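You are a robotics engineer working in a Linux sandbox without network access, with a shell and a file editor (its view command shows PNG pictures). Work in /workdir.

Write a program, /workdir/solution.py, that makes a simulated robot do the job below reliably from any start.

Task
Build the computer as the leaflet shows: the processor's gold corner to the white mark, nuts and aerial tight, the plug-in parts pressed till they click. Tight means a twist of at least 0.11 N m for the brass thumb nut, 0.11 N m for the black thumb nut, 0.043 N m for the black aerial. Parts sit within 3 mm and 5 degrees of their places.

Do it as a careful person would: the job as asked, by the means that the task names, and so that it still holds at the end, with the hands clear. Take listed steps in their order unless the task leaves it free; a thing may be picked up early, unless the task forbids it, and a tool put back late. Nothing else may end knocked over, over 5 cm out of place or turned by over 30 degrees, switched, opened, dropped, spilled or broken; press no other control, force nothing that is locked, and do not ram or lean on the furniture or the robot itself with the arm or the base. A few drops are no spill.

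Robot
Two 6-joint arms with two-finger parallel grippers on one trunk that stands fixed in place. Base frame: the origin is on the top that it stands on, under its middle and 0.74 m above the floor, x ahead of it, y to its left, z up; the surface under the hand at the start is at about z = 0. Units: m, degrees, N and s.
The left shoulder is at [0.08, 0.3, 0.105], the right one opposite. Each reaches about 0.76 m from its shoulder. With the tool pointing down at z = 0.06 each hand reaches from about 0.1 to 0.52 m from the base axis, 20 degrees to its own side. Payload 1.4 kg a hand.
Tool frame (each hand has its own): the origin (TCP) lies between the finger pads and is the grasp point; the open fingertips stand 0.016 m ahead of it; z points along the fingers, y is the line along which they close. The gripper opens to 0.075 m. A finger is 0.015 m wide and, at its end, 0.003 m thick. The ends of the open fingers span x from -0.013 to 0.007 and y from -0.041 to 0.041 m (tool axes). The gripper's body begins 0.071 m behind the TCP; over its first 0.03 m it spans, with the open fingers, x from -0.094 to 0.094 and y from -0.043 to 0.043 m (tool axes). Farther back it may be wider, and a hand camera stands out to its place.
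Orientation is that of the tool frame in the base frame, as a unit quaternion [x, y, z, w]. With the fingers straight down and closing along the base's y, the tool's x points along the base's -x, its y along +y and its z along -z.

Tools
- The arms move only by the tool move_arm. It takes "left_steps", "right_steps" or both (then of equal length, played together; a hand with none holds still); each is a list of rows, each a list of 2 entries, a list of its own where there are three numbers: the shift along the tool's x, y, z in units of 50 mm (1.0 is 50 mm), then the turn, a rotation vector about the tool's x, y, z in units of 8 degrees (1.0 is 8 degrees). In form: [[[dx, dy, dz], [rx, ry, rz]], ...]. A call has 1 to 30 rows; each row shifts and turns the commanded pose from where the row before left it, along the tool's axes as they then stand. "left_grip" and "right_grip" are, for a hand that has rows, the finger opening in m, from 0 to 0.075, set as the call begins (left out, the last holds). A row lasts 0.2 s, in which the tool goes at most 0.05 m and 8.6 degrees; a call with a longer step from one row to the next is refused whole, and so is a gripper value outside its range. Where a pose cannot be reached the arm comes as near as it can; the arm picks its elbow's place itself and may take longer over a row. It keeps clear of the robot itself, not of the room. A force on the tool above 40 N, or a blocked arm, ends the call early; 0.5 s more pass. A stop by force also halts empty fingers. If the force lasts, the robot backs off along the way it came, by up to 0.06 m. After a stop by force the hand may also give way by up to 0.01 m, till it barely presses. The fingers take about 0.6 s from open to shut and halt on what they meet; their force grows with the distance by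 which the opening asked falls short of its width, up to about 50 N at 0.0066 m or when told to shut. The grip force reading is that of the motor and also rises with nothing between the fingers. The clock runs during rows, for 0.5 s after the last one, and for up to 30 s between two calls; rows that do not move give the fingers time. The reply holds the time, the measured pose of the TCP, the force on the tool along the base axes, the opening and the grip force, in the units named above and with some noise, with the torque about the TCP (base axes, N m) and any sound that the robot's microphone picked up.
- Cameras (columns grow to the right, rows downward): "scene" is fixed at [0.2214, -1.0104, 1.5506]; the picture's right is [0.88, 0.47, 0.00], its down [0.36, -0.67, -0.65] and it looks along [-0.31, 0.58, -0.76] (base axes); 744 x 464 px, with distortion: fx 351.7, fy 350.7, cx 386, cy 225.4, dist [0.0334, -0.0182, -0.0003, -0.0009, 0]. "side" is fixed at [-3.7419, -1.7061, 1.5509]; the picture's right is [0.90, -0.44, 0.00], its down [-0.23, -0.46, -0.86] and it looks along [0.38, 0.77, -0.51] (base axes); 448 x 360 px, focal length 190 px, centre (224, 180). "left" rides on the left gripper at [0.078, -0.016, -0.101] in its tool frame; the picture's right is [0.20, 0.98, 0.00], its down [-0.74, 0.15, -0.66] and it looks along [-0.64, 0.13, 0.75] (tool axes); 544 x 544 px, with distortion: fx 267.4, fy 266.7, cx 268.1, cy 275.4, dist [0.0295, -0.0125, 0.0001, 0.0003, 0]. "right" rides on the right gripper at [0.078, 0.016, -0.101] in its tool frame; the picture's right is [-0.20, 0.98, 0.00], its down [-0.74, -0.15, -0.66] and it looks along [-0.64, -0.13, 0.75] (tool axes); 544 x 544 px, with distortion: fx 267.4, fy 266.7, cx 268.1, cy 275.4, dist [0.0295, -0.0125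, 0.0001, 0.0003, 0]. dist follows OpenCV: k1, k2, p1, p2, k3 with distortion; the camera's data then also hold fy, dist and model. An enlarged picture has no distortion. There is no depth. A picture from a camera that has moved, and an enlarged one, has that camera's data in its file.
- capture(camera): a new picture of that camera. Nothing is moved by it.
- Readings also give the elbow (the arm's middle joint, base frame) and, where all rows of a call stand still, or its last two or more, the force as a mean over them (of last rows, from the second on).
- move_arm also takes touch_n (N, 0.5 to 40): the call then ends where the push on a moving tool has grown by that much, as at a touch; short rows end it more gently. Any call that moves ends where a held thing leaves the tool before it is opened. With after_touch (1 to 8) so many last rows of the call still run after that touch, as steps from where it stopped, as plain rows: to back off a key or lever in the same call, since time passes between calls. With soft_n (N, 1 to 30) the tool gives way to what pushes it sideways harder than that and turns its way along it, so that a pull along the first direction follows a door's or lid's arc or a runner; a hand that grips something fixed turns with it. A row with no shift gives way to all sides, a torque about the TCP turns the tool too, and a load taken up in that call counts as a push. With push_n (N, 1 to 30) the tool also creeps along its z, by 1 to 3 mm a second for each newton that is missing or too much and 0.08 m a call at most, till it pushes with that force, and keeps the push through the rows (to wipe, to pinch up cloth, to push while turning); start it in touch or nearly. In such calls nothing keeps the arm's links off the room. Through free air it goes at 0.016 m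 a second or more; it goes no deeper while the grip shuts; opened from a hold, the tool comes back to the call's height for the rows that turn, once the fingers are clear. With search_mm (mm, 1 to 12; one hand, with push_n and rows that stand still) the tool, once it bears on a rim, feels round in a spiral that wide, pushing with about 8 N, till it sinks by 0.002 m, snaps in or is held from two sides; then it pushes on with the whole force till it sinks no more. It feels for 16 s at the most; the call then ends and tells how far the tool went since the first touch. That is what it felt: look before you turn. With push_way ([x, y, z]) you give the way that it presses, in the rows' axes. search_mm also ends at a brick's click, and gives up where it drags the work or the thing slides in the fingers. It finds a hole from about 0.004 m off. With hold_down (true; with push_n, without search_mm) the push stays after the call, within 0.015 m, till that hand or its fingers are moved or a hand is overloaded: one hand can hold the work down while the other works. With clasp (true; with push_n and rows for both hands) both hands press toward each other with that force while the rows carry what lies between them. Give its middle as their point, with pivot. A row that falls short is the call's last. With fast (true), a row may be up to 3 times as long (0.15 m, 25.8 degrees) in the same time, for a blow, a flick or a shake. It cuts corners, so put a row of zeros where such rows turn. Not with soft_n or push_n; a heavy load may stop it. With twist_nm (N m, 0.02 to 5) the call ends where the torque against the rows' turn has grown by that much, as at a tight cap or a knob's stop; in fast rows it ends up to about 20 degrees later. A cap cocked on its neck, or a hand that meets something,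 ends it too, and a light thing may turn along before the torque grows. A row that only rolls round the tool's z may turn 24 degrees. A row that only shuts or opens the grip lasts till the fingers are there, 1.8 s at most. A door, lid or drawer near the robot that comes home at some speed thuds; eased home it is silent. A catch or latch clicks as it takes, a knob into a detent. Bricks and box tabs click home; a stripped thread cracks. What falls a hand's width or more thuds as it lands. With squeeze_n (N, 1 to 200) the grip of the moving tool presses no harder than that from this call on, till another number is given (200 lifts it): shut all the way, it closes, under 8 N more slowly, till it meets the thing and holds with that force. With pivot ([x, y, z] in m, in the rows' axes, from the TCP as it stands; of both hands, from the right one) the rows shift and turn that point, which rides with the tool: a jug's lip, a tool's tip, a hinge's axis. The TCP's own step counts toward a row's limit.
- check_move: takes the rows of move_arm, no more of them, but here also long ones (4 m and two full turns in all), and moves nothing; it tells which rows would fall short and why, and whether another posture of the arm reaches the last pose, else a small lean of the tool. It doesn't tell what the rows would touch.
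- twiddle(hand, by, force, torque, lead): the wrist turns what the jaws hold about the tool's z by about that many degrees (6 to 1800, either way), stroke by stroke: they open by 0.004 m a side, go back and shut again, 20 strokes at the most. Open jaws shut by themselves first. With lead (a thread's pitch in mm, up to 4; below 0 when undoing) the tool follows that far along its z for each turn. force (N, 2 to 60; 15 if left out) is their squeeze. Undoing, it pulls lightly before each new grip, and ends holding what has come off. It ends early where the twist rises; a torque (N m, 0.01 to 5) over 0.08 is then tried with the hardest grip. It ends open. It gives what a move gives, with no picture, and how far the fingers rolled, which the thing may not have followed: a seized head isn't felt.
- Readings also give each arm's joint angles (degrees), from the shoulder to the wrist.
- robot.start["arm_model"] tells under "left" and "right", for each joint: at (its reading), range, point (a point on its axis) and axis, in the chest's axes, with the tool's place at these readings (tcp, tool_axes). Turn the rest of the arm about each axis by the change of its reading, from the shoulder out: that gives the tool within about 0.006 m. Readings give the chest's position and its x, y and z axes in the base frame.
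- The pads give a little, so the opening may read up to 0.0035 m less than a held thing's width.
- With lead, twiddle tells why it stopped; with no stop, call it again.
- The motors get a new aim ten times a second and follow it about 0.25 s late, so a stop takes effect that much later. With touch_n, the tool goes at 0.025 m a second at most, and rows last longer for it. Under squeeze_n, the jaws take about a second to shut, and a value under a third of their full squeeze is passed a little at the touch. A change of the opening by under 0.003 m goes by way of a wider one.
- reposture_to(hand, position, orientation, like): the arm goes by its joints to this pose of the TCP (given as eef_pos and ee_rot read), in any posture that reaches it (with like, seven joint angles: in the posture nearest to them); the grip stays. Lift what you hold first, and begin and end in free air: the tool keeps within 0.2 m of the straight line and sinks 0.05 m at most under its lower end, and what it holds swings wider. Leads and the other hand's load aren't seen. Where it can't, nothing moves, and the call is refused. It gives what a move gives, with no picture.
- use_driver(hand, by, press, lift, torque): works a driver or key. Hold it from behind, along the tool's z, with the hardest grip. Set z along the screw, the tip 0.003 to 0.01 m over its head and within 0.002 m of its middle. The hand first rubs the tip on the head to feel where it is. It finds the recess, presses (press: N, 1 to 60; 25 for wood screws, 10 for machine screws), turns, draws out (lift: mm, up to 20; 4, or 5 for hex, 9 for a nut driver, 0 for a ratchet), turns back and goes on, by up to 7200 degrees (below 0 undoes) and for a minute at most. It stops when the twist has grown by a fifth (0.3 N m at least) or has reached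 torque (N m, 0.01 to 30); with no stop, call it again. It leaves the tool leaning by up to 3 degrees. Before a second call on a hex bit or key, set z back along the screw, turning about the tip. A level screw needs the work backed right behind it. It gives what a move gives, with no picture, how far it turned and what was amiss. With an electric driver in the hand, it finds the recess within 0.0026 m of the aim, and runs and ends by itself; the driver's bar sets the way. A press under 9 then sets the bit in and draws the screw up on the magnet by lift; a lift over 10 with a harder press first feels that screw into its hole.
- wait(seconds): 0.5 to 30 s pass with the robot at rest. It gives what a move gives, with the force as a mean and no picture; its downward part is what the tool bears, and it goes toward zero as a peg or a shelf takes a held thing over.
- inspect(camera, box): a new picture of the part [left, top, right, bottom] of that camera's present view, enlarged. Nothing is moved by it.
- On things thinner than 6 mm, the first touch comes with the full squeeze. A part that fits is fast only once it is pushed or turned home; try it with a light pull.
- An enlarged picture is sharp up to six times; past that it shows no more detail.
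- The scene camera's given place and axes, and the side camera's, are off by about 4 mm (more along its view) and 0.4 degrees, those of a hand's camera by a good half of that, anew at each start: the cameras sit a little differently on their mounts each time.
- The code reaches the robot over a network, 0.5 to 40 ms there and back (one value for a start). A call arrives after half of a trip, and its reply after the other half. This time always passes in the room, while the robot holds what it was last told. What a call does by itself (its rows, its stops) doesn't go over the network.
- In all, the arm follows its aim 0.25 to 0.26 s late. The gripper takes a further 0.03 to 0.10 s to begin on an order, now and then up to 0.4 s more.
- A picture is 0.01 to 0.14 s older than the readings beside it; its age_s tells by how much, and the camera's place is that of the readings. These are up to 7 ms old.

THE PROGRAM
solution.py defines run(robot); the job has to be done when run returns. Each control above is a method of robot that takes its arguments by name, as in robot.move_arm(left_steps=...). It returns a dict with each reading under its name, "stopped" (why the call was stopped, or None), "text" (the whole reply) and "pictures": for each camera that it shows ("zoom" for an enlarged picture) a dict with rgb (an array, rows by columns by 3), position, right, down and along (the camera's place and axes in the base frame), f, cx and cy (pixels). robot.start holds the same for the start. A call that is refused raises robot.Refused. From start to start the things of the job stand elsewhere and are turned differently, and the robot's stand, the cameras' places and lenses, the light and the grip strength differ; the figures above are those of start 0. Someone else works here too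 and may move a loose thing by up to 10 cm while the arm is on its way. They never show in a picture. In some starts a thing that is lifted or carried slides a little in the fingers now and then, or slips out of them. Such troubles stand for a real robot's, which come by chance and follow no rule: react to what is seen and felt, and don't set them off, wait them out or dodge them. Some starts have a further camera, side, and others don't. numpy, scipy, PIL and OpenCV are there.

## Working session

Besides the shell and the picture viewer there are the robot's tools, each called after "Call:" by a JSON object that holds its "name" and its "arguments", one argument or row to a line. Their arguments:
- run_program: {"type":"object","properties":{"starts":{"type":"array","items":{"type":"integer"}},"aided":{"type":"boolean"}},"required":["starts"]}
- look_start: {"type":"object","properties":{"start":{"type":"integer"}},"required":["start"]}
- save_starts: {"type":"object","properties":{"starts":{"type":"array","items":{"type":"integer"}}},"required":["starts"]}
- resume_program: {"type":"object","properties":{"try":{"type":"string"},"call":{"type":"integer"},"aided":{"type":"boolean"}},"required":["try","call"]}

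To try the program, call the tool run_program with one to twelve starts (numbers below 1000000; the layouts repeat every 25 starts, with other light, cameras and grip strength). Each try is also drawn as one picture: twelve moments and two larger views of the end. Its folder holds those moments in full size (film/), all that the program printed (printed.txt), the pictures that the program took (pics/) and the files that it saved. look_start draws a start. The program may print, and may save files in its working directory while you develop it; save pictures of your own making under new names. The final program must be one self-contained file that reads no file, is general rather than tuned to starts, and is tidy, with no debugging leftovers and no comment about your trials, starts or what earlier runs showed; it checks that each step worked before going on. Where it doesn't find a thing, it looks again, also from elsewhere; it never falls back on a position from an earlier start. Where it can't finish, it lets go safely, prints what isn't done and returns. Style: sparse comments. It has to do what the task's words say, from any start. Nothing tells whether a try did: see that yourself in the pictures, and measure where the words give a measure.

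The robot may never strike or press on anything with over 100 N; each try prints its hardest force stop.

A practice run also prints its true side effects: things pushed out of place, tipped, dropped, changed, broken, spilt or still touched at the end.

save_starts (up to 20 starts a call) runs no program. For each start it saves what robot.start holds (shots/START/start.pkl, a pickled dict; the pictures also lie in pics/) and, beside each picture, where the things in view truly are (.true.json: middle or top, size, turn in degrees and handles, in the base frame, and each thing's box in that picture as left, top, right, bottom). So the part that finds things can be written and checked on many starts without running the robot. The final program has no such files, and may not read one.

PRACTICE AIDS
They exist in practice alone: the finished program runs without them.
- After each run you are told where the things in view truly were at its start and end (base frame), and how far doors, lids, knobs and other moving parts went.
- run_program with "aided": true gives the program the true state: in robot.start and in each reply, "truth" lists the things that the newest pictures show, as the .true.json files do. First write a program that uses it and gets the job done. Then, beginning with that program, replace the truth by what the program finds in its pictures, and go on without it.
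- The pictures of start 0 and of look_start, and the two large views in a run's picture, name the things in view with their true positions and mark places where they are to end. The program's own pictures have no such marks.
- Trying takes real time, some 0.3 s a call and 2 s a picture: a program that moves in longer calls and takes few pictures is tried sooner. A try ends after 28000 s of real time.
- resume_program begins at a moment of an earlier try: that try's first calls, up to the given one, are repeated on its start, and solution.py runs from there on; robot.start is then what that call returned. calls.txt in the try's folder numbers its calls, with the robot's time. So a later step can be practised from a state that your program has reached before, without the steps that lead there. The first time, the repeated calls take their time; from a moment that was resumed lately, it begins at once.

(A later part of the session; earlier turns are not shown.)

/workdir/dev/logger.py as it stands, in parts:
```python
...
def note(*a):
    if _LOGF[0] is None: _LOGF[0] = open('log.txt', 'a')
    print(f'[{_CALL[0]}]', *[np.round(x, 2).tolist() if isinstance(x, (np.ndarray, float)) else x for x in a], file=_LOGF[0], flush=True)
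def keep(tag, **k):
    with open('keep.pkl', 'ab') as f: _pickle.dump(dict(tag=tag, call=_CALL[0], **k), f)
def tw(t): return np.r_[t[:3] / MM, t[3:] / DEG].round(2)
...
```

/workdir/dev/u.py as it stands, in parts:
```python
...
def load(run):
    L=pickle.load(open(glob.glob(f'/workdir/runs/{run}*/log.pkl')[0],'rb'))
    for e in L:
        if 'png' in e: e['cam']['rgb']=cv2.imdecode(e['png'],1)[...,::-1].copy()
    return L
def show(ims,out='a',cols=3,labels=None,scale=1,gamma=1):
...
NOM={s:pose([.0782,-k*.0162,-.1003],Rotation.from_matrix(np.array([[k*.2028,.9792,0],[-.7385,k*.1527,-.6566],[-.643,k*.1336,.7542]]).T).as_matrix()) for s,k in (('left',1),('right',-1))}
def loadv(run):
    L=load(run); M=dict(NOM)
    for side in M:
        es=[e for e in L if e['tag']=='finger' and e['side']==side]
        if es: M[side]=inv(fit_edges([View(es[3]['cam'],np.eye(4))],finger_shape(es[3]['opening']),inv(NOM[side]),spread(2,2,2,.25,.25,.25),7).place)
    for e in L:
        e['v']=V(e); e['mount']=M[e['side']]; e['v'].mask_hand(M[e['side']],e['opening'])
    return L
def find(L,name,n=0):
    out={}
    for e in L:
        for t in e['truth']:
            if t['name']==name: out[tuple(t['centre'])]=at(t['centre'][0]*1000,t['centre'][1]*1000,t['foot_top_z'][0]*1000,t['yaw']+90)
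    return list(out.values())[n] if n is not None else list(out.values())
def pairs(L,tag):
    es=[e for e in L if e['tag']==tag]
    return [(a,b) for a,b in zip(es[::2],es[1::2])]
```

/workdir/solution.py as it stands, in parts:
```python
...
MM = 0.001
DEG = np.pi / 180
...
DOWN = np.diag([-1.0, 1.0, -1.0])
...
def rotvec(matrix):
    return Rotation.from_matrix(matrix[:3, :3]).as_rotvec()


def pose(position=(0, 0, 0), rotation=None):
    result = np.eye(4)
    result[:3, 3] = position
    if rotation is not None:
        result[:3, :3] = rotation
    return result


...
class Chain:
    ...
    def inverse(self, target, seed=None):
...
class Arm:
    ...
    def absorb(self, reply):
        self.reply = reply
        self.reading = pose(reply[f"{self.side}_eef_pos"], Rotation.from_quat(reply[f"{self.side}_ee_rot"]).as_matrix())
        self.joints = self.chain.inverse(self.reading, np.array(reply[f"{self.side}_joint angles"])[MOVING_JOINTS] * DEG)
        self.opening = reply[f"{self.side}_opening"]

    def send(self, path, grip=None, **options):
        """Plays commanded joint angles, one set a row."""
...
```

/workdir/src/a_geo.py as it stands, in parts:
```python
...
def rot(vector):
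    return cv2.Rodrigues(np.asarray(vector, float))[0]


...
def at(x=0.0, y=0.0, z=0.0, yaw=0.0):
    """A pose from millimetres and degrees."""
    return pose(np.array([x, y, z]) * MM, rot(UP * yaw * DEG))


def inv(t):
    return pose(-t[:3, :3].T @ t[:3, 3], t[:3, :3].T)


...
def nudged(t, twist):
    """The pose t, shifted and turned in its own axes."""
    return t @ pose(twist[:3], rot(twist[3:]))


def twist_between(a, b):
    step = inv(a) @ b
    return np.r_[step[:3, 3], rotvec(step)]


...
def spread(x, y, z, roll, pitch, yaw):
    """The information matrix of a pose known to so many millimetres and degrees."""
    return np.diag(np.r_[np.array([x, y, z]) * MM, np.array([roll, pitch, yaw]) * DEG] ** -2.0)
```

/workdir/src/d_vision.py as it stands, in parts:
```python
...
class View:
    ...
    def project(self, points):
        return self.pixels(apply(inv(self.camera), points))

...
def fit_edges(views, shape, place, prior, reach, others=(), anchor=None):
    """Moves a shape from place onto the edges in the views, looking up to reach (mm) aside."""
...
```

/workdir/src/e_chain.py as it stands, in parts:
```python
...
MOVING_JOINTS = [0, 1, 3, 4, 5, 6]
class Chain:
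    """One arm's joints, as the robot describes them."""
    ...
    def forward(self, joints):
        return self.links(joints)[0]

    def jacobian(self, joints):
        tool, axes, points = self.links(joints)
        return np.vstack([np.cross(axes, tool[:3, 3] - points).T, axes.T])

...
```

```bash
cd /workdir && sed 's/, / /g' runs/010_start1/log.txt | cut -c1-230 | awk 'NR<=4 || (NR<=36 && NR%2==0) || (NR>36 && NR<=54) || NR>68'
```

```text
[1] arrive [0.07 -0.15 -0.12 -0.17 0.58 0.07] err [-1.7 -0.3 -0.91 -0.23 0.69 -0.0] [9.3 -4.8 2.8] [0.08 0.03 -0.08]
[2] wait [0.11 -0.12 -0.31 -0.06 0.49 0.12] err [-1.7 0.4 -1.61 -0.11 0.69 -0.0] [2.3 -1.0 0.4] [-0.01 0.03 -0.04]
[3] wait [0.11 -0.1 -0.34 -0.06 0.49 0.11] err [-1.8 0.4 -1.61 -0.11 0.69 -0.0] [1.8 -0.5 1.4] [-0.01 0.06 -0.01]
[4] wait [0.09 -0.1 -0.35 -0.05 0.49 0.09] err [-1.9 0.3 -1.61 -0.11 0.69 -0.0] [2.0 -0.8 0.8] [0.0 0.06 -0.03]
[6] stair 0.3 [0.24 0.09 0.59 0.05 0.04 0.24]
[8] stair 0.6 [0.08 0.29 0.97 0.28 0.18 0.31]
[10] stair 0.9 [0.65 0.93 0.84 0.99 0.7 0.79]
[12] stair 1.2 [0.84 0.94 1.25 1.03 0.92 0.98]
[14] stair 0.9 [0.72 0.92 1.21 0.6 0.85 0.97]
[16] stair 0.6 [0.61 1.1 0.08 1.23 0.81 0.74]
[18] stair 0.3 [0.32 0.91 0.23 0.44 0.43 0.55]
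[20] stair 0.0 [0.22 0.68 -0.35 0.44 0.3 0.45]
[22] stair -0.3 [-0.29 0.18 -0.49 -0.39 -0.21 -0.06]
[24] stair -0.6 [-0.51 0.08 -0.82 -0.22 -0.59 -0.27]
[26] stair -0.9 [-0.57 -0.55 -1.16 -0.58 -0.51 -0.33]
[28] stair -1.2 [-0.92 -0.66 -1.28 -0.93 -0.97 -1.12]
[30] stair -0.9 [-0.84 -0.8 -1.09 -0.97 -0.97 -1.05]
[32] stair -0.6 [-0.55 -0.61 -1.04 -0.43 -0.8 -0.54]
[34] stair -0.3 [-0.4 -0.35 -0.23 -0.39 -0.59 -0.51]
[36] stair 0.0 [-0.13 -0.01 -0.13 -0.06 -0.28 -0.13]
[37] new [-0.17 -0.09 0.51 -0.44 -0.15 0.37] err [-0.07 -0.4 1.56 0.13 -0.09 -0.53] [0.1 -0.2 0.1] [-0.01 0.03 -0.01]
[38] iter [-0.12 -0.03 0.5 -0.41 -0.37 0.25] err [0.62 0.61 0.16 0.14 -0.18 0.16] [-0.4 -0.8 1.2] [0.03 0.02 -0.03]
[39] iter [0.04 -0.04 0.29 -0.09 -0.18 0.02] err [0.62 -0.1 -0.94 -0.21 0.04 0.39] [1.0 -0.5 0.6] [0.07 0.02 -0.04]
[40] iter [0.11 -0.09 -0.0 0.17 -0.01 0.05] err [-0.17 0.1 -1.44 -0.1 0.15 0.04] [1.3 -0.9 0.1] [0.04 0.02 0.04]
[41] iter [0.01 -0.06 -0.27 0.18 0.13 0.03] err [-1.58 -0.2 -0.74 0.01 0.27 -0.08] [-0.9 1.6 -1.9] [-0.04 -0.03 -0.04]
[42] iter [0.09 -0.01 -0.18 0.22 0.26 0.07] err [0.62 -0.19 0.66 -0.21 -0.08 0.05] [-1.9 1.3 -0.9] [-0.02 -0.05 0.0]
[43] new [0.23 0.04 -0.02 0.07 0.18 -0.2] err [0.74 0.42 0.15 -0.19 0.02 0.44] [4.0 -2.5 1.4] [0.1 0.03 0.07]
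[44] iter [-0.02 -0.03 0.05 -0.1 -0.01 -0.33] err [-0.96 -0.58 -0.05 0.26 0.02 -0.14] [-6.4 6.0 -4.1] [-0.04 -0.06 -0.05]
[45] iter [-0.12 0.0 0.06 -0.08 -0.09 -0.3] err [-0.16 -0.38 0.16 0.03 -0.09 -0.13] [-0.9 -0.1 0.4] [0.01 -0.02 0.0]
[46] iter [-0.22 0.03 0.07 -0.06 -0.16 -0.27] err [-0.16 -0.38 0.16 0.03 -0.09 -0.13] [-0.7 1.6 -0.7] [-0.01 -0.01 -0.02]
[47] iter [-0.1 -0.09 0.14 -0.24 -0.05 -0.13] err [-0.06 0.72 -0.25 0.04 0.25 -0.01] [-2.1 1.3 -0.9] [0.0 -0.06 0.0]
[48] iter [-0.22 -0.09 0.28 -0.17 -0.09 -0.12] err [0.34 -0.98 0.45 -0.09 -0.2 -0.13] [6.8 -4.5 2.1] [0.04 0.1 0.05]
[49] new [-0.02 -0.49 0.87 -0.55 -0.47 0.1] err [1.62 0.45 0.32 0.48 -0.13 -0.13] [-2.8 2.1 -0.9] [-0.01 -0.05 -0.01]
[50] iter [0.03 -0.89 0.79 -0.54 -0.18 0.18] err [-0.48 -0.25 -2.59 0.02 0.55 -0.02] [2.7 -1.8 1.6] [0.03 0.03 -0.03]
[51] iter [-0.02 -0.67 0.46 -0.3 -0.02 0.02] err [-0.69 -0.55 0.12 -0.2 -0.02 0.11] [2.6 -2.5 0.5] [0.03 -0.01 -0.01]
[52] iter [0.04 -0.35 0.06 -0.09 0.14 -0.15] err [-0.59 0.15 0.42 -0.2 -0.02 0.22] [2.7 -0.7 0.7] [0.04 0.01 -0.01]
[53] iter [-0.04 -0.08 -0.28 0.08 0.04 -0.11] err [-0.69 0.25 0.22 0.02 -0.14 -0.12] [0.0 -0.5 0.0] [0.03 0.04 0.03]
[54] iter [-0.01 0.12 -0.05 -0.03 0.06 0.04] err [0.41 -0.05 2.11 -0.21 -0.25 -0.12] [-2.2 2.3 -2.0] [0.0 -0.03 -0.01]
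[69] new [-0.23 -0.39 0.23 -0.03 -0.43 -0.22] err [0.57 -0.68 -1.46 0.47 -0.07 -0.01] [0.8 -1.3 1.2] [0.02 -0.03 0.03]
[70] dither [0.14 -0.28 -0.13 0.14 -0.12 0.04] err [0.77 0.92 -2.16 0.24 0.16 0.1] [-1.4 0.5 -1.0] [-0.04 -0.03 -0.01]
[71] dither [0.09 -0.07 -0.12 0.04 -0.07 -0.01] err [-0.63 -0.18 1.24 -0.1 -0.07 -0.01] [3.0 -2.3 0.9] [0.0 -0.02 -0.03]
[72] dither [0.17 -0.03 -0.24 0.21 -0.02 0.09] err [0.47 0.22 -0.26 -0.1 -0.07 -0.01] [-1.2 1.1 -1.1] [0.02 -0.01 0.04]
[73] new [0.19 0.01 -0.1 0.05 0.25 0.2] err [0.13 0.58 -0.26 -0.17 0.19 -0.02] [6.5 -3.7 1.5] [0.01 0.08 -0.06]
[74] dither [0.12 0.07 -0.3 0.46 0.05 0.14] err [0.93 0.17 -0.96 -0.17 -0.16 -0.02] [1.2 -1.0 0.3] [0.02 0.01 -0.02]
[75] dither [0.16 -0.26 0.43 -0.2 0.18 0.2] err [0.14 -0.23 1.24 0.05 0.3 -0.01] [1.0 -1.8 0.7] [0.02 0.05 0.0]
[76] dither [0.04 -0.17 0.09 -0.11 -0.07 -0.02] err [-0.87 0.47 -0.86 0.28 -0.04 0.1] [-5.9 3.9 -3.0] [-0.04 -0.07 0.04]
[77] over [0.22 0.0 0.71 -0.73 -0.57 -0.01] err [2.52 1.88 2.79 0.46 -0.34 0.23] [0.0 0.3 1.3] [-0.01 -0.03 -0.03]
[78] press 26 [0.24 0.03 0.64 -0.69 -0.57 0.01] err [2.52 2.08 2.69 0.46 -0.34 0.23] [0.4 0.5 1.5] [0.05 0.03 -0.03]
[79] press 23 [0.11 0.0 0.95 -0.97 -0.57 -0.12] err [2.33 1.07 3.78 0.46 -0.34 0.23] [2.3 -0.9 1.9] [0.08 0.05 -0.03]
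[80] press 20 [0.28 0.4 1.03 -1.07 -0.28 0.51] err [3.06 1.34 6.68 -0.0 -0.46 -0.23] [2.2 -1.1 3.8] [0.13 0.01 0.03]
[81] press 17 [0.27 0.73 1.17 -1.38 -0.26 0.5] err [3.01 1.2 9.37 -0.12 -0.57 -0.23] [-0.6 1.9 4.5] [0.09 0.05 0.01]
[82] press 14 [0.2 1.01 1.43 -1.84 -0.34 0.43] err [2.89 0.94 12.25 -0.12 -0.69 -0.23] [1.9 -1.1 6.8] [0.13 0.07 -0.02]
[83] press 11 [0.2 1.21 1.81 -2.41 -0.34 0.43] err [2.98 0.87 15.13 -0.12 -0.69 -0.23] [4.4 -2.8 8.9] [0.2 0.08 -0.02]
[84] press 8 [0.15 1.51 2.03 -2.86 -0.25 0.38] err [2.6 0.38 18.02 -0.23 -0.69 -0.23] [3.9 -3.4 10.7] [0.22 0.05 -0.05]
[85] press 5 [0.18 1.73 2.38 -3.43 -0.25 0.41] err [2.83 0.47 20.89 -0.23 -0.69 -0.23] [3.7 -2.8 12.3] [0.21 0.08 0.01]
[86] press 2 [0.26 1.93 2.68 -3.88 0.01 0.6] err [2.97 0.16 23.56 -0.46 -0.57 -0.34] [5.6 -2.9 13.9] [0.26 0.13 0.0]
[87] press -1 [0.24 2.59 2.4 -3.85 -0.02 0.58] err [2.92 0.14 26.48 -0.69 -0.91 -0.34] [3.2 -0.7 13.2] [0.23 0.11 -0.03]
[88] press -4 [0.22 2.81 2.77 -4.44 -0.03 0.57] err [3.11 -0.11 29.44 -0.69 -0.91 -0.34] [4.7 -1.8 15.4] [0.23 0.13 -0.05]
[89] press -7 [0.23 3.19 2.87 -4.75 -0.01 0.58] err [3.31 -0.27 32.22 -0.81 -1.03 -0.34] [4.0 -2.6 16.3] [0.26 0.16 0.01]
[90] press -10 [0.19 3.5 3.08 -5.18 -0.08 0.54] err [3.52 -0.54 34.99 -0.81 -1.14 -0.34] [3.4 -2.5 18.8] [0.28 0.14 -0.03]
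[91] press -13 [0.25 3.85 3.16 -5.54 0.01 0.6] err [3.63 -0.4 37.58 -0.93 -1.14 -0.34] [4.4 -0.1 19.6] [0.28 0.18 -0.04]
[92] press -10 [0.27 3.62 2.84 -4.99 0.01 0.61] err [3.39 -0.12 34.83 -0.93 -1.14 -0.34] [3.1 -0.5 17.2] [0.22 0.14 -0.03]
[93] press -6 [0.3 3.38 2.33 -4.17 0.11 0.65] err [3.11 0.11 31.2 -1.04 -1.14 -0.34] [1.9 -1.5 14.7] [0.23 0.15 -0.04]
[94] press -2 [0.3 3.05 1.96 -3.47 0.11 0.64] err [2.96 0.21 27.53 -1.04 -1.14 -0.34] [0.1 0.8 13.7] [0.21 0.07 -0.04]
[95] press 2 [0.31 2.77 1.49 -2.72 0.11 0.65] err [2.74 0.48 23.77 -1.04 -1.14 -0.34] [-0.5 2.7 10.3] [0.18 0.06 -0.03]
[96] press 6 [0.32 2.5 1.01 -1.97 0.1 0.55] err [2.55 0.63 19.99 -1.04 -1.14 -0.23] [-1.1 2.1 9.3] [0.04 0.02 -0.03]
[97] press 10 [0.32 1.92 0.99 -1.69 0.07 0.66] err [2.5 0.85 16.18 -0.81 -0.91 -0.34] [0.2 2.5 7.0] [0.01 0.04 -0.02]
[98] press 14 [0.31 1.34 0.95 -1.39 0.03 0.65] err [2.48 0.95 12.38 -0.58 -0.68 -0.34] [-2.5 2.9 5.2] [-0.02 -0.02 0.01]
[99] press 18 [0.31 1.12 0.4 -0.62 0.03 0.54] err [2.28 1.03 8.59 -0.58 -0.68 -0.23] [-1.3 2.3 3.5] [-0.06 -0.01 -0.01]
[100] press 22 [0.3 0.61 0.27 -0.31 -0.01 0.52] err [2.13 1.17 4.9 -0.35 -0.46 -0.23] [-1.5 1.9 1.8] [-0.06 0.01 -0.01]
[101] press 26 [0.23 0.5 -0.38 0.3 -0.03 0.46] err [1.01 1.6 1.4 -0.23 -0.34 -0.23] [-2.9 2.0 0.3] [-0.04 -0.03 -0.03]
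[102] over [0.24 0.19 0.0 0.13 0.04 0.47] err [1.6 0.89 1.1 -0.23 -0.23 -0.23] [-1.1 1.5 0.4] [-0.01 0.0 -0.03]
[103] push 3 [0.26 -0.11 -0.54 1.14 0.06 0.37] err [2.41 0.28 -3.31 -0.35 -0.34 -0.11] [2.3 -0.7 5.3] [0.1 0.07 -0.01]
[103] [332.4 50.3 26.7]
[104] after [0.26 -0.11 -0.54 1.14 0.06 0.37] err [2.41 0.28 -3.31 -0.35 -0.34 -0.11] [1.8 -1.7 5.0] [0.1 0.08 -0.05]
[104] [332.4 50.3 26.7]
[105] over [0.14 -0.12 -0.52 0.98 -0.12 0.26] err [1.81 0.39 -3.31 -0.12 -0.34 -0.11] [-2.0 2.8 2.0] [-0.02 0.02 -0.01]
[106] push 10 [0.13 -0.21 -0.53 1.15 -0.03 0.25] err [2.01 -0.22 -3.91 -0.23 -0.34 -0.11] [5.1 -2.4 10.6] [0.15 0.11 -0.02]
[106] [332.0 49.8 26.1]
[107] after [0.13 -0.21 -0.53 1.15 -0.03 0.25] err [2.01 -0.22 -3.91 -0.23 -0.34 -0.11] [5.0 -2.1 11.9] [0.15 0.15 -0.01]
[107] [332.0 49.8 26.1]
[108] over [0.1 0.27 -1.11 1.66 -0.07 -0.02] err [1.72 -0.32 -3.43 -0.46 -0.69 0.11] [7.0 -1.5 9.5] [0.13 0.11 0.01]
[109] push 25 [0.14 1.0 -2.73 3.51 0.04 0.03] err [1.89 -0.48 -6.01 -1.15 -1.37 0.12] [2.8 0.8 23.8] [0.29 0.17 0.0]
[109] [331.8 49.6 24.1]
[110] after [0.14 1.0 -2.73 3.51 0.04 0.03] err [1.89 -0.48 -6.01 -1.15 -1.37 0.12] [2.5 0.7 24.0] [0.28 0.18 0.04]
[110] [331.8 49.6 24.1]
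[111] over [0.15 -0.27 -0.88 1.63 0.06 0.04] err [2.04 -0.54 -5.82 -0.34 -0.34 0.11] [1.0 3.1 19.5] [0.21 0.11 -0.01]
```

```bash
cd /workdir && cat > /tmp/x.py <<'E'

def run(robot):
    a=Arm(robot,'left'); c=a.chain
    def jgo(q,step=4,hold=0,**k):
        n=int(np.abs(q-a.command).max()/DEG/step)+1
        a.send([a.command+(q-a.command)*(i+1)/n for i in range(n)]+[q]*hold,**k)
    P0=np.array((.33,.08,.10))
    def st(tag):
        note(tag,a.reply['t'],(a.reading[:3,3]-P0)/MM,rotvec(a.reading[:3,:3]@DOWN.T)/DEG,a.reply['left_contact_force'])
    def rows(tag,ds,**k):
        a.absorb(robot.move_arm(left_steps=[[[-d[0]/50,d[1]/50,-d[2]/50],[0,0,0]] for d in ds],**k)); st(tag)
    q=c.inverse(pose(P0,DOWN)); jgo(q); st('arrive'); Z=(0,0,0)
    for k in range(4): rows('zero',[Z]*2)
    for k in range(2): rows('zero long',[Z]*15)
    for k in range(6): rows('tiny',[(0,0,.01*(-1)**k),Z])
    for k in range(12): rows('z',[(0,0,-.3),Z])
    for k in range(12): rows('x',[(.3,0,0),Z])
    rows('back',[(-3.6,0,3.6),Z])
    for k in range(5): rows('updown',[(0,0,10)]*2+[Z]+[(0,0,-10)]*2+[Z]*2)
    for k in range(5): rows('slow',[(0,0,10)]*2+[Z]+[(0,0,-1)]*20+[Z]*2)
    for k in range(5): rows('hold',[(0,0,10)]*2+[Z]+[(0,0,-10)]*2+[Z]*15)
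    for k in range(5): rows('touch',[(0,0,10)]*2+[Z]+[(0,0,-10)]*2+[Z]*2,touch_n=40)
    for k in range(5): rows('soft',[(0,0,10)]*2+[Z]+[(0,0,-10)]*2+[Z]*2,soft_n=30)
    for k in range(6):
        if k<3: rows('up',[(0,0,10)]*2)
        a.absorb(robot.reposture_to(hand='left',position=P0.tolist(),orientation=[0,1,0,0])); st('reposture')
E
cat src/[a-f]_*.py /tmp/x.py dev/logger.py > solution.py
```

```text
(no output)
```

Call:
{"name": "run_program", "arguments": {
  "starts": [1],
  "aided": true
}}

```text
start 1: the program ran to its end; ended at 134 s after 72 calls; force stops 0; side effects: none; picture: runs/011_start1/film.png
truly, at the start (base frame, m): main board middle [0.415, 0.258, 0.05], turned -88.0 degrees; processor middle [0.356, 0.468, 0.018], turned 26.0 degrees; heat sink middle [0.13, 0.171, 0.02], turned -34.0 degrees; power supply middle [0.16, -0.19, 0.023], turned -22.0 degrees; memory stick middle [0.417, -0.219, 0.025], turned -85.0 degrees; disk drive middle [0.491, -0.317, 0.058], turned -85.0 degrees; black thumb nut middle [0.289, -0.416, 0.008], turned -112.0 degrees; memory stick middle [0.42, -0.255, 0.025], turned -85.0 degrees; disk drive middle [0.45, -0.32, 0.058], turned -85.0 degrees; cooling fan middle [0.231, 0.251, 0.008], turned -92.0 degrees; network card middle [0.402, -0.324, 0.039], turned -85.0 degrees; orange boot stick middle [0.36, -0.302, 0.034], turned -85.0 degrees; black aerial middle [0.364, -0.352, 0.058], turned -85.0 degrees; parts stand middle [0.422, -0.285, 0.013], turned -85.0 degrees; pink block middle [0.356, 0.468, 0.008], turned -64.0 degrees; computer frame middle [0.35, 0.0, 0.016], turned -90.0 degrees
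truly, at the end (base frame, m): main board middle [0.415, 0.258, 0.05], turned -88.0 degrees; processor middle [0.356, 0.468, 0.018], turned 26.0 degrees; heat sink middle [0.13, 0.171, 0.02], turned -34.0 degrees; power supply middle [0.16, -0.19, 0.023], turned -22.0 degrees; memory stick middle [0.417, -0.219, 0.025], turned -85.0 degrees; disk drive middle [0.491, -0.317, 0.058], turned -85.0 degrees; black thumb nut middle [0.289, -0.416, 0.008], turned -112.0 degrees; memory stick middle [0.42, -0.255, 0.025], turned -85.0 degrees; disk drive middle [0.45, -0.32, 0.058], turned -85.0 degrees; cooling fan middle [0.231, 0.251, 0.008], turned -92.0 degrees; network card middle [0.402, -0.324, 0.039], turned -85.0 degrees; orange boot stick middle [0.36, -0.302, 0.034], turned -85.0 degrees; black aerial middle [0.364, -0.352, 0.058], turned -85.0 degrees; parts stand middle [0.422, -0.285, 0.013], turned -85.0 degrees; computer frame middle [0.35, 0.0, 0.016], turned -90.0 degrees; leaflet middle [0.655, 0.088, 0.133], turned -89.0 degrees
calls 72 cpu 0
```

```bash
cd /workdir && sed 's/, / /g' runs/011_start1/log.txt | cut -c1-230
```

```text
[1] arrive 2.4 [-1.6 0.2 -0.6] [0.11 0.46 0.0] [6.2 -3.3 1.6]
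[2] zero 3.4 [-1.5 0.1 -0.8] [0.11 0.46 0.0] [2.0 -0.9 0.3]
[3] zero 4.3 [-1.5 0.1 -0.8] [0.11 0.46 0.0] [1.8 -0.6 0.9]
[4] zero 5.2 [-1.5 0.1 -0.8] [0.11 0.46 0.0] [2.3 -0.3 1.4]
[5] zero 6.2 [-1.5 0.1 -0.8] [0.11 0.46 0.0] [2.3 -1.4 0.6]
[6] zero long 9.7 [-1.6 0.1 -0.8] [0.11 0.46 0.0] [1.5 -0.6 1.3]
[7] zero long 13.3 [-1.6 0.1 -0.8] [0.11 0.46 0.0] [1.6 -2.1 1.0]
[8] tiny 14.2 [-1.7 0.1 -0.8] [0.11 0.46 0.0] [2.2 -1.0 0.6]
[9] tiny 15.2 [-1.7 0.1 -0.8] [0.11 0.46 0.0] [1.9 0.3 0.7]
[10] tiny 16.1 [-1.7 0.1 -0.8] [0.11 0.46 0.0] [1.0 0.2 0.3]
[11] tiny 17.0 [-1.7 0.1 -0.8] [0.11 0.46 0.0] [2.9 -0.8 -0.3]
[12] tiny 18.0 [-1.7 0.1 -0.8] [0.11 0.46 0.0] [1.4 -0.5 0.1]
[13] tiny 18.9 [-1.7 0.1 -0.8] [0.11 0.46 0.0] [1.7 -0.2 1.2]
[14] z 19.9 [-1.2 -0.1 -0.9] [0.0 0.46 0.0] [1.3 -0.9 -0.4]
[15] z 20.8 [-1.2 -0.1 -1.0] [0.0 0.46 0.0] [-0.8 0.0 0.5]
[16] z 21.7 [-1.2 -0.1 -1.0] [0.0 0.46 0.0] [0.0 0.6 -0.1]
[17] z 22.7 [-1.1 -0.1 -1.0] [0.0 0.46 0.0] [0.7 -0.6 -0.2]
[18] z 23.6 [-0.5 -0.4 -1.2] [-0.11 0.34 0.0] [-0.1 -0.3 1.5]
[19] z 24.6 [-0.5 -0.4 -1.3] [-0.11 0.34 0.0] [-0.9 0.6 -0.3]
[20] z 25.5 [-0.5 -0.4 -1.3] [-0.11 0.34 0.0] [-1.0 0.1 0.6]
[21] z 26.4 [-0.5 -0.4 -1.3] [-0.11 0.34 0.0] [0.1 0.4 0.6]
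[22] z 27.4 [-0.6 -0.7 -1.3] [-0.11 0.23 0.0] [1.2 -0.2 0.2]
[23] z 28.3 [-0.1 -1.2 -1.3] [-0.23 0.11 0.0] [-0.2 1.1 0.2]
[24] z 29.3 [-0.1 -1.2 -1.3] [-0.23 0.11 0.0] [0.6 0.6 0.2]
[25] z 30.2 [-0.3 -0.5 -2.2] [-0.11 0.23 0.0] [2.4 -0.8 1.9]
[26] x 31.2 [-0.3 -0.5 -2.2] [-0.11 0.23 0.0] [0.1 -0.8 1.2]
[27] x 32.1 [0.0 -0.4 -2.3] [-0.11 0.23 0.0] [-0.1 -0.1 0.4]
[28] x 33.1 [0.0 -0.4 -2.3] [-0.11 0.23 0.0] [-0.4 0.4 -0.1]
[29] x 34.0 [-0.1 -0.5 -2.3] [-0.11 0.23 0.0] [-1.8 1.0 -1.2]
[30] x 35.0 [0.0 -0.6 -2.3] [-0.11 0.23 0.0] [-0.8 1.6 -1.3]
[31] x 35.9 [0.5 -0.2 -2.5] [-0.11 0.23 0.11] [-3.9 2.2 -1.8]
[32] x 36.8 [0.6 -0.3 -2.5] [-0.11 0.11 0.11] [-2.8 1.0 -1.7]
[33] x 37.8 [0.7 -0.3 -2.5] [-0.11 0.11 0.11] [-1.6 2.1 -0.8]
[34] x 38.7 [0.7 -0.3 -2.5] [-0.11 0.11 0.11] [-2.2 1.6 -1.4]
[35] x 39.7 [2.2 -0.7 -2.8] [-0.23 0.11 0.11] [-2.0 1.0 -1.1]
[36] x 40.6 [2.2 -0.7 -2.8] [-0.23 0.11 0.11] [-0.9 2.2 -1.1]
[37] x 41.5 [2.3 -0.7 -2.8] [-0.23 0.11 0.11] [-1.6 1.7 -1.1]
[38] back 42.5 [0.3 -1.1 -1.3] [0.0 0.34 0.0] [0.9 0.4 0.8]
[39] updown 44.4 [-0.8 -0.5 -1.0] [0.11 0.46 0.0] [1.8 -0.8 0.9]
[40] updown 46.4 [-0.4 -0.6 -0.8] [0.11 0.46 0.0] [1.1 -2.3 1.4]
[41] updown 48.3 [-0.1 -0.2 -0.6] [0.0 0.34 0.11] [1.9 -0.4 0.7]
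[42] updown 50.3 [-0.6 -0.5 0.8] [0.11 0.57 0.0] [0.1 0.2 -0.8]
[43] updown 52.2 [-0.1 -0.6 -0.5] [0.0 0.34 0.11] [1.0 -0.4 0.1]
[44] slow 57.8 [-0.5 -0.2 0.3] [0.11 0.34 0.11] [1.5 -2.1 0.5]
[45] slow 63.3 [-0.5 -0.4 0.0] [0.11 0.34 0.0] [1.9 -0.9 1.3]
[46] slow 68.8 [-0.7 -0.3 -0.5] [0.11 0.34 0.11] [1.4 -0.2 1.2]
[47] slow 74.4 [0.0 -0.8 1.1] [0.0 0.23 0.11] [0.9 -0.6 0.9]
[48] slow 79.9 [-0.8 -0.1 -0.2] [0.11 0.34 0.11] [1.0 -1.3 0.3]
[49] hold 84.5 [0.0 -0.9 1.0] [0.0 0.23 0.0] [1.3 -0.8 1.6]
[50] hold 89.0 [0.1 -0.8 0.7] [0.0 0.23 0.11] [1.1 -0.5 1.4]
[51] hold 93.6 [-0.4 -0.2 -0.1] [0.11 0.46 0.11] [1.7 -0.8 0.3]
[52] hold 98.1 [-0.8 -0.5 0.0] [0.11 0.34 0.0] [1.6 -1.0 0.0]
[53] hold 102.7 [-0.2 -0.8 0.6] [0.0 0.23 0.0] [1.4 -0.7 0.8]
[54] touch 105.4 [-0.6 -0.6 0.3] [0.0 0.34 0.0] [1.1 -0.6 1.5]
[55] touch 108.1 [-0.7 0.2 1.4] [0.11 0.34 0.11] [1.2 -0.9 0.4]
[56] touch 110.9 [0.0 0.2 1.9] [0.0 0.34 0.11] [0.5 -0.7 1.0]
[57] touch 113.6 [-0.5 -0.2 1.0] [0.11 0.34 0.0] [1.3 -1.5 1.1]
[58] touch 116.4 [0.6 -1.0 1.7] [-0.11 0.11 0.0] [0.5 -0.3 1.8]
[59] soft 118.3 [0.4 -1.2 1.4] [-0.11 0.11 0.0] [0.9 -0.1 1.0]
[60] soft 120.2 [0.2 -1.1 0.8] [0.0 0.11 0.0] [0.7 -0.5 0.7]
[61] soft 122.2 [0.4 -1.1 0.8] [0.0 0.23 0.0] [1.1 -0.2 1.1]
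[62] soft 124.1 [0.1 -1.1 0.3] [0.0 0.23 0.0] [2.2 0.5 0.9]
[63] soft 126.1 [0.0 -1.7 1.3] [0.0 0.11 -0.11] [5.1 -3.7 0.7]
[64] up 127.0 [0.5 -0.8 19.7] [-0.11 0.11 0.0] [-3.3 2.4 -1.4]
[65] reposture 127.8 [0.1 -1.1 0.4] [0.0 0.23 0.0] [2.1 -1.5 2.3]
[66] up 128.8 [-1.0 -1.1 18.8] [0.0 0.23 -0.11] [3.3 -1.4 0.1]
[67] reposture 129.5 [-0.1 -1.1 0.0] [0.0 0.34 0.0] [1.1 -0.8 0.5]
[68] up 130.5 [-0.9 -0.1 18.0] [0.11 0.34 0.0] [1.7 -1.3 -1.8]
[69] reposture 131.3 [-0.1 -1.4 1.3] [0.0 0.23 -0.11] [6.7 -4.2 2.6]
[70] reposture 132.0 [-0.3 -0.4 0.7] [0.11 0.23 0.0] [1.3 -1.7 0.1]
[71] reposture 132.8 [-0.3 -0.4 0.6] [0.11 0.23 0.0] [1.3 -0.8 1.6]
[72] reposture 133.5 [-0.3 -0.4 0.6] [0.11 0.23 0.0] [1.7 -0.6 1.1]
```

```bash
cd /workdir && cat >> dev/u.py <<'E'
def stream(path):
    out=[]
    with open(path,'rb') as f:
        while True:
            try: out.append(pickle.load(f))
            except EOFError: return out
def rundir(run): return sorted(glob.glob(f'/workdir/runs/{run}'))[-1]
def calls(run): return stream(rundir(run)+'/calls.pkl')
def kept(run): return stream(rundir(run)+'/keep.pkl')
E
./py <<'E'
for run in ('010_start1','010_start4'):
  K=calls(run); c=Chain(K[0][3]['arm_model']['left'],np.array([0,0,.105])); q0=c.inverse(pose((.33,.08,.10),DOWN))
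  cum=np.r_[0,np.cumsum([.15]*8+[-.15]*16+[.15]*8)]
  for (n,name,kw,o),cm in list(zip(K[4:],cum))[:18]:
    q=np.array(o['left_joint angles'])[MOVING_JOINTS]*DEG; tau=c.jacobian(q).T@np.r_[o['left_contact_force'],o['left_ft_torque']]
    print(n,round(cm,2),((q-q0)/DEG).round(1),tau.round(2),(np.array(o['left_eef_pos'])-c.forward(q0+cm*DEG)[:3,3]).round(4)*1000)
  print(kw)
E
```

```text
4 0.0 [-0.1  0.2  0.3  0.1 -0.5 -0.1] [-0.19 -0.23 -0.64 -0.42  0.03  0.01] [-1.9  0.3 -1.6]
5 0.15 [-0.   0.2  0.4  0.  -0.1 -0. ] [-0.16 -0.34 -1.31 -1.05 -0.02  0.08] [-0.4  0.5 -0.7]
6 0.3 [0.2 0.2 0.5 0.1 0.  0.3] [-0.32 -0.63 -0.75 -0.24  0.05 -0.03] [-0.3 -0.2  0.1]
7 0.45 [0.2 0.2 0.7 0.1 0.1 0.3] [ 0.64  0.65  1.85  1.29 -0.21 -0.08] [0.6 0.7 0.2]
8 0.6 [0.1 0.3 0.9 0.3 0.2 0.4] [ 0.17  0.86  2.66  1.95  0.12 -0.2 ] [1.1 1.7 0.4]
9 0.75 [0.5 0.5 1.  0.4 0.4 0.7] [-0.   -0.39 -0.07  0.25 -0.01 -0.04] [0.5 0.4 0.4]
10 0.9 [0.7 0.9 0.9 0.9 0.7 0.9] [-0.08 -0.58 -1.13 -0.64 -0.09  0.14] [0.5 0.8 0.2]
11 1.05 [0.6 0.8 1.2 0.8 0.8 0.9] [-0.27 -0.55 -0.9  -0.41  0.02  0.06] [1.8 1.4 0.2]
12 1.2 [0.8 1.  1.2 1.  0.9 1. ] [-0.15 -0.06  0.28  0.33  0.11 -0.12] [1.4 0.8 1.2]
13 1.05 [0.8 1.1 1.1 1.  0.9 1. ] [ 0.19 -0.33 -0.65 -0.37 -0.15  0.06] [ 0.8  0.6 -0.4]
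14 0.9 [0.7 1.  1.2 0.6 0.9 1. ] [ 0.02 -0.35 -1.61 -1.28 -0.09  0.19] [ 0.5  0.7 -1.5]
15 0.75 [0.7 1.  0.5 1.1 0.9 1. ] [-0.12  0.75  1.38  0.78  0.16 -0.09] [ 0.3  0.8 -0.6]
16 0.6 [0.6 1.  0.2 1.2 0.7 0.7] [ 0.06  0.45  0.82  0.45  0.03 -0.01] [-0.1  0.6 -0.5]
17 0.45 [0.7 1.  0.2 0.9 0.7 0.8] [ 0.18  0.96  1.89  1.06  0.07 -0.12] [-1.2 -0.2 -1.9]
18 0.3 [0.4 0.9 0.2 0.5 0.5 0.5] [-0.04  0.53  0.54  0.15  0.07  0.02] [-0.1  0.2 -3.1]
19 0.15 [0.2 0.7 0.  0.3 0.2 0.4] [ 0.27  0.13 -0.08 -0.17 -0.16  0.1 ] [-0.3 -0.2 -2.4]
20 -0.0 [ 0.2  0.7 -0.4  0.5  0.3  0.4] [0.15 0.71 0.64 0.06 0.03 0.02] [-0.7 -0.4 -2.4]
21 -0.15 [ 0.1  0.5 -0.3  0.   0.   0.2] [-0.18 -0.46 -1.67 -1.32  0.05  0.1 ] [-0.6 -1.1 -2.4]
{'left_steps': [[[-0.027517813816960723, -0.00530944825047841, -0.028036353836587424], [0.04754063317167937, -0.03543303774977846, 7.483545580489503e-05]]]}
4 0.0 [ 0.1  0.3 -0.8  0.6 -0.5 -0.2] [ 0.08 -0.24 -0.08  0.15 -0.08 -0.01] [-0.5 -1.4  2.1]
5 0.15 [ 0.2  0.3 -0.3  0.4 -0.1 -0.1] [-0.03  0.95  1.26  0.46  0.04 -0.12] [ 0.1 -1.3  1.2]
6 0.3 [ 0.2  0.2  0.   0.3 -0.2 -0. ] [-0.16 -0.28 -1.34 -1.12 -0.06  0.12] [ 1.  -1.   1.7]
7 0.45 [0.4 0.3 0.  0.5 0.2 0.1] [ 0.31 -0.37 -0.3  -0.05 -0.2  -0.03] [ 1.4 -1.   2.8]
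8 0.6 [0.3 0.6 0.4 0.8 0.1 0.4] [-0.11  0.33  0.12 -0.13  0.04 -0.  ] [0.1 0.3 1.3]
9 0.75 [0.4 0.5 0.7 0.7 0.2 0.3] [-0.44 -0.86 -2.94 -2.2   0.02  0.27] [1.  0.4 1.9]
10 0.9 [0.7 0.7 0.7 1.1 0.5 0.5] [ 0.16 -0.1   0.21  0.28 -0.05 -0.07] [0.2 0.2 2.2]
11 1.05 [1.  0.9 0.7 1.3 0.9 0.7] [-0.14  0.24  1.29  1.04  0.12 -0.18] [ 0.5 -0.1  2.2]
12 1.2 [1.  0.9 1.4 1.  0.8 0.8] [ 0.31  0.41  1.51  1.16 -0.14 -0.07] [0.5 0.3 1.1]
13 1.05 [1.1 1.1 0.9 1.2 1.  1. ] [-0.17 -0.86 -2.54 -1.78 -0.11  0.08] [-0.2 -0.2  0.6]
14 0.9 [0.8 1.1 0.9 1.2 0.7 0.9] [ 0.02  0.05  0.17  0.16  0.05 -0.02] [-0.8  0.5 -0.9]
15 0.75 [0.9 1.1 0.5 1.2 0.8 0.9] [ 0.21  0.37  0.57  0.28 -0.1   0.03] [-1.1  0.2 -0.7]
16 0.6 [0.8 1.  0.5 0.7 0.5 0.7] [-0.55 -0.79 -2.66 -1.98  0.09  0.1 ] [-1.1 -0.5 -1.6]
17 0.45 [0.5 0.7 0.6 0.3 0.4 0.5] [ 0.21 -0.41 -1.6  -1.22 -0.18  0.18] [-0.3 -0.2 -1.6]
18 0.3 [0.4 0.7 0.4 0.6 0.4 0.4] [ 0.27  1.14  2.34  1.38  0.05 -0.17] [-1.1  0.8 -2.4]
19 0.15 [0.3 0.5 0.2 0.3 0.2 0.3] [-0.15 -0.77 -2.53 -1.87 -0.13  0.13] [-1.2  0.1 -2.2]
20 -0.0 [0.1 0.4 0.1 0.1 0.1 0.2] [ 0.18  0.32  0.24  0.01 -0.07  0.04] [-1.   0.5 -2.5]
21 -0.15 [-0.   0.3  0.1  0.   0.1  0.2] [-0.06  0.62  0.25 -0.22  0.06  0.02] [-2.   0.6 -3.3]
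{'left_steps': [[[-0.027512822736491804, -0.005321361496845589, -0.02802037835302834], [0.04754234588263191, -0.0354305533742027, 7.28766493892749e-05]]]}
```

```bash
cd /workdir
cat >> src/e_chain.py <<'E'


class Calibration:
    """Learns from sights of still things how the true tool pose differs from the motors' readings."""

    DOUBT = np.r_[np.array([0.5, 0.5, 0.5, 1.8, 1.8, 1.8, 0.3, 0.3, 0.1, 0.2, 0.2]) * DEG, np.full(3, 1.5 * MM)]
    SAG = np.r_[np.array([0, 0.4, 0.3, -0.6, 0, 0, 0, -1.0, 0, 0, 0]) * DEG, np.zeros(3)]
    PLAY = np.linalg.inv(spread(0.5, 0.5, 0.5, 0.17, 0.17, 0.17))

    def __init__(self, chain):
        self.chain = chain
        self.errors = self.SAG.copy()
        self.base = self.base_for(self.errors)
        self.marks = {}
        self.sights = []

    def base_for(self, errors):
        tilt = rot(errors[6:9])
        at_home = self.chain.forward(self.chain.home + errors[:6])[:3, 3]
        return pose(self.chain.tool[:3, 3] - tilt @ at_home + errors[11:], tilt)

    def flange(self):
        return pose(rotation=rot([*self.errors[9:11], 0]))

    def tool(self, joints):
        return self.base @ self.chain.forward(joints + self.errors[:6]) @ self.flange()

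    def joints(self, tool, seed=None):
        found = self.chain.inverse(inv(self.base) @ tool @ inv(self.flange()), seed)
        return None if found is None else found - self.errors[:6]

    def add(self, name, place, prior, joints, seen, info):
        """Takes in that the thing near place was seen at this pose in the tool frame."""
        self.marks.setdefault(name, [place, place, prior])
        self.sights.append((name, joints, seen, np.linalg.inv(info + spread(20, 20, 20, 5, 5, 5))))
        for _ in range(2):
            self.improve()

    def improve(self):
        count, names = len(self.errors), list(self.marks)
        normal, pull = np.zeros((count + 6 * len(names),) * 2), np.zeros(count + 6 * len(names))
        normal[:count, :count] = np.diag(self.DOUBT ** -2)
        pull[:count] = (self.SAG - self.errors) / self.DOUBT ** 2
        spans = {name: slice(count + 6 * k, count + 6 * k + 6) for k, name in enumerate(names)}
        for name, (place, anchor, prior) in self.marks.items():
            normal[spans[name], spans[name]] = prior
            pull[spans[name]] = prior @ twist_between(place, anchor)
        at_home = self.chain.jacobian(self.chain.home)[:3]
        for name, joints, seen, doubt in self.sights:
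            place, tool = self.marks[name][0], self.tool(joints)
            measured = place @ inv(seen)
            miss = np.r_[measured[:3, 3] - tool[:3, 3], rotvec(measured[:3, :3] @ tool[:3, :3].T)]
            carried = np.block([[place[:3, :3], np.cross(place[:3, :3].T, tool[:3, 3] - place[:3, 3]).T],
                                [np.zeros((3, 3)), place[:3, :3]]])
            slope = np.zeros((6, len(pull)))
            slope[:, :6] = self.chain.jacobian(joints)
            slope[:3, :6] -= at_home
            slope[:, 6:9] = np.vstack([np.cross(np.eye(3), tool[:3, 3] - self.chain.tool[:3, 3]).T, np.eye(3)])
            slope[3:, 9:11] = tool[:3, :2]
            slope[:3, 11:count] = np.eye(3)
            slope[:, spans[name]] = -carried
            weight = np.linalg.inv(carried @ doubt @ carried.T + self.PLAY)
            weight /= 1 + miss @ weight @ miss / 100
            normal += slope.T @ weight @ slope
            pull += slope.T @ weight @ miss
        step = np.linalg.solve(normal, pull)
        self.errors = self.errors + step[:count]
        self.base = self.base_for(self.errors)
        for name, mark in self.marks.items():
            mark[0] = nudged(mark[0], step[spans[name]])
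E
cat >> dev/u.py <<'E'
def loadc(run):
    L=loadv(run); obs=[o for o in pickle.load(open('/workdir/tmp/obs.pkl','rb')) if o['run']==run]
    s=pickle.load(open(f"/workdir/shots/{run.split('start')[1]}/start.pkl",'rb'))
    for side in NOM:
        cal=Calibration(Chain(s['arm_model'][side],np.array([0,0,.105])))
        for o in obs:
            if o['side']==side: cal.add(o['tag'],o['P']@at(z=3*(o['tag']=='frame')),spread(1,1,1,.1,.1,.3),cal.chain.inverse(o['tool']),o['mount']@o['rel'],o['info'])
        for e in L:
            if e['side']==side: e['tool']=cal.tool(cal.chain.inverse(pose(e['p'],e['R']))); e['v'].camera=e['tool']@e['mount']; e['cal']=cal
    return L
def groups_for(tag,name,S,runs=(1,4,20),n=0,off=np.eye(4),prior=(2,2,1.5,.25,.25,2)):
    G=[]
    for r in runs:
        L=loadc(f'008_start{r}')
        for a,b in pairs(L,tag):
            P=min(find(L,name,None),key=lambda P:np.linalg.norm(b['v'].project(P[:3,3])-272))@off
            f=fit_edges([b['v']],S,P,spread(*prior),4)
            G.append(dict(views=[b['v']],place=f.place,anchor=P,prior=spread(*prior)))
    return G
E
./py <<'E'
for r in (1,4,20):
    L=loadc(f'008_start{r}')
    for side in NOM:
        cal=[e for e in L if e['side']==side][0]['cal']; print(r,side,(cal.errors[:11]/DEG).round(2),(cal.errors[11:]/MM).round(1),[tw(twist_between(m[1],m[0])) for m in cal.marks.values()])
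ims=[]
for tag in ('heat sink','power supply'):
    ps=pairs(L,tag); print(tag,len(ps)); ims+=[b['v'].rgb[::-1,::-1] for a,b in ps[:3]]
show(ims,gamma=.75)
E
```

```text
1 left [ 0.45  0.66  0.53  1.68  1.46 -0.18  0.17 -1.2  -0.02 -0.11  0.05] [-0.7  1.   0.2] [array([ 0.02, -0.74,  0.13,  0.  ,  0.11,  0.07]), array([ 0.31,  0.3 , -0.23, -0.01, -0.08, -0.01])]
1 right [ 0.15  0.56  0.77 -1.5   0.33 -1.05 -0.19 -1.14  0.01  0.13 -0.14] [-0.3  0.  -0.2] [array([ 0.13, -0.02,  0.08,  0.02,  0.02,  0.01])]
4 left [-0.67  0.92  0.04 -2.51 -2.4   1.41  0.21 -1.36  0.03 -0.3   0.16] [ 0.1  0.1 -0.4] [array([-0.27, -0.35,  0.52,  0.02,  0.09, -0.09]), array([ 0.25,  0.3 , -0.36, -0.02, -0.06, -0.1 ])]
4 right [ 0.06  0.59  0.64  0.37  0.07 -1.61 -0.3  -1.17  0.    0.22 -0.12] [-0.2  0.2 -0.1] [array([ 0.1 , -0.09,  0.05,  0.03,  0.02,  0.01])]
20 left [ 0.31  0.5  -0.04  1.17  1.   -1.21  0.01 -0.92 -0.02 -0.23  0.24] [-0.6  0.9  0.1] [array([-0.37, -0.5 ,  0.09,  0.07,  0.08, -0.02]), array([ 0.66,  0.07, -0.12, -0.07, -0.08,  0.27])]
20 right [-0.35  0.58  0.64 -1.64 -1.76  0.08 -0.29 -1.04 -0.01  0.23 -0.02] [ 0.2  0.4 -0.3] [array([-0.1 , -0.2 ,  0.13,  0.03,  0.  ,  0.06])]
heat sink 5
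power supply 3
```

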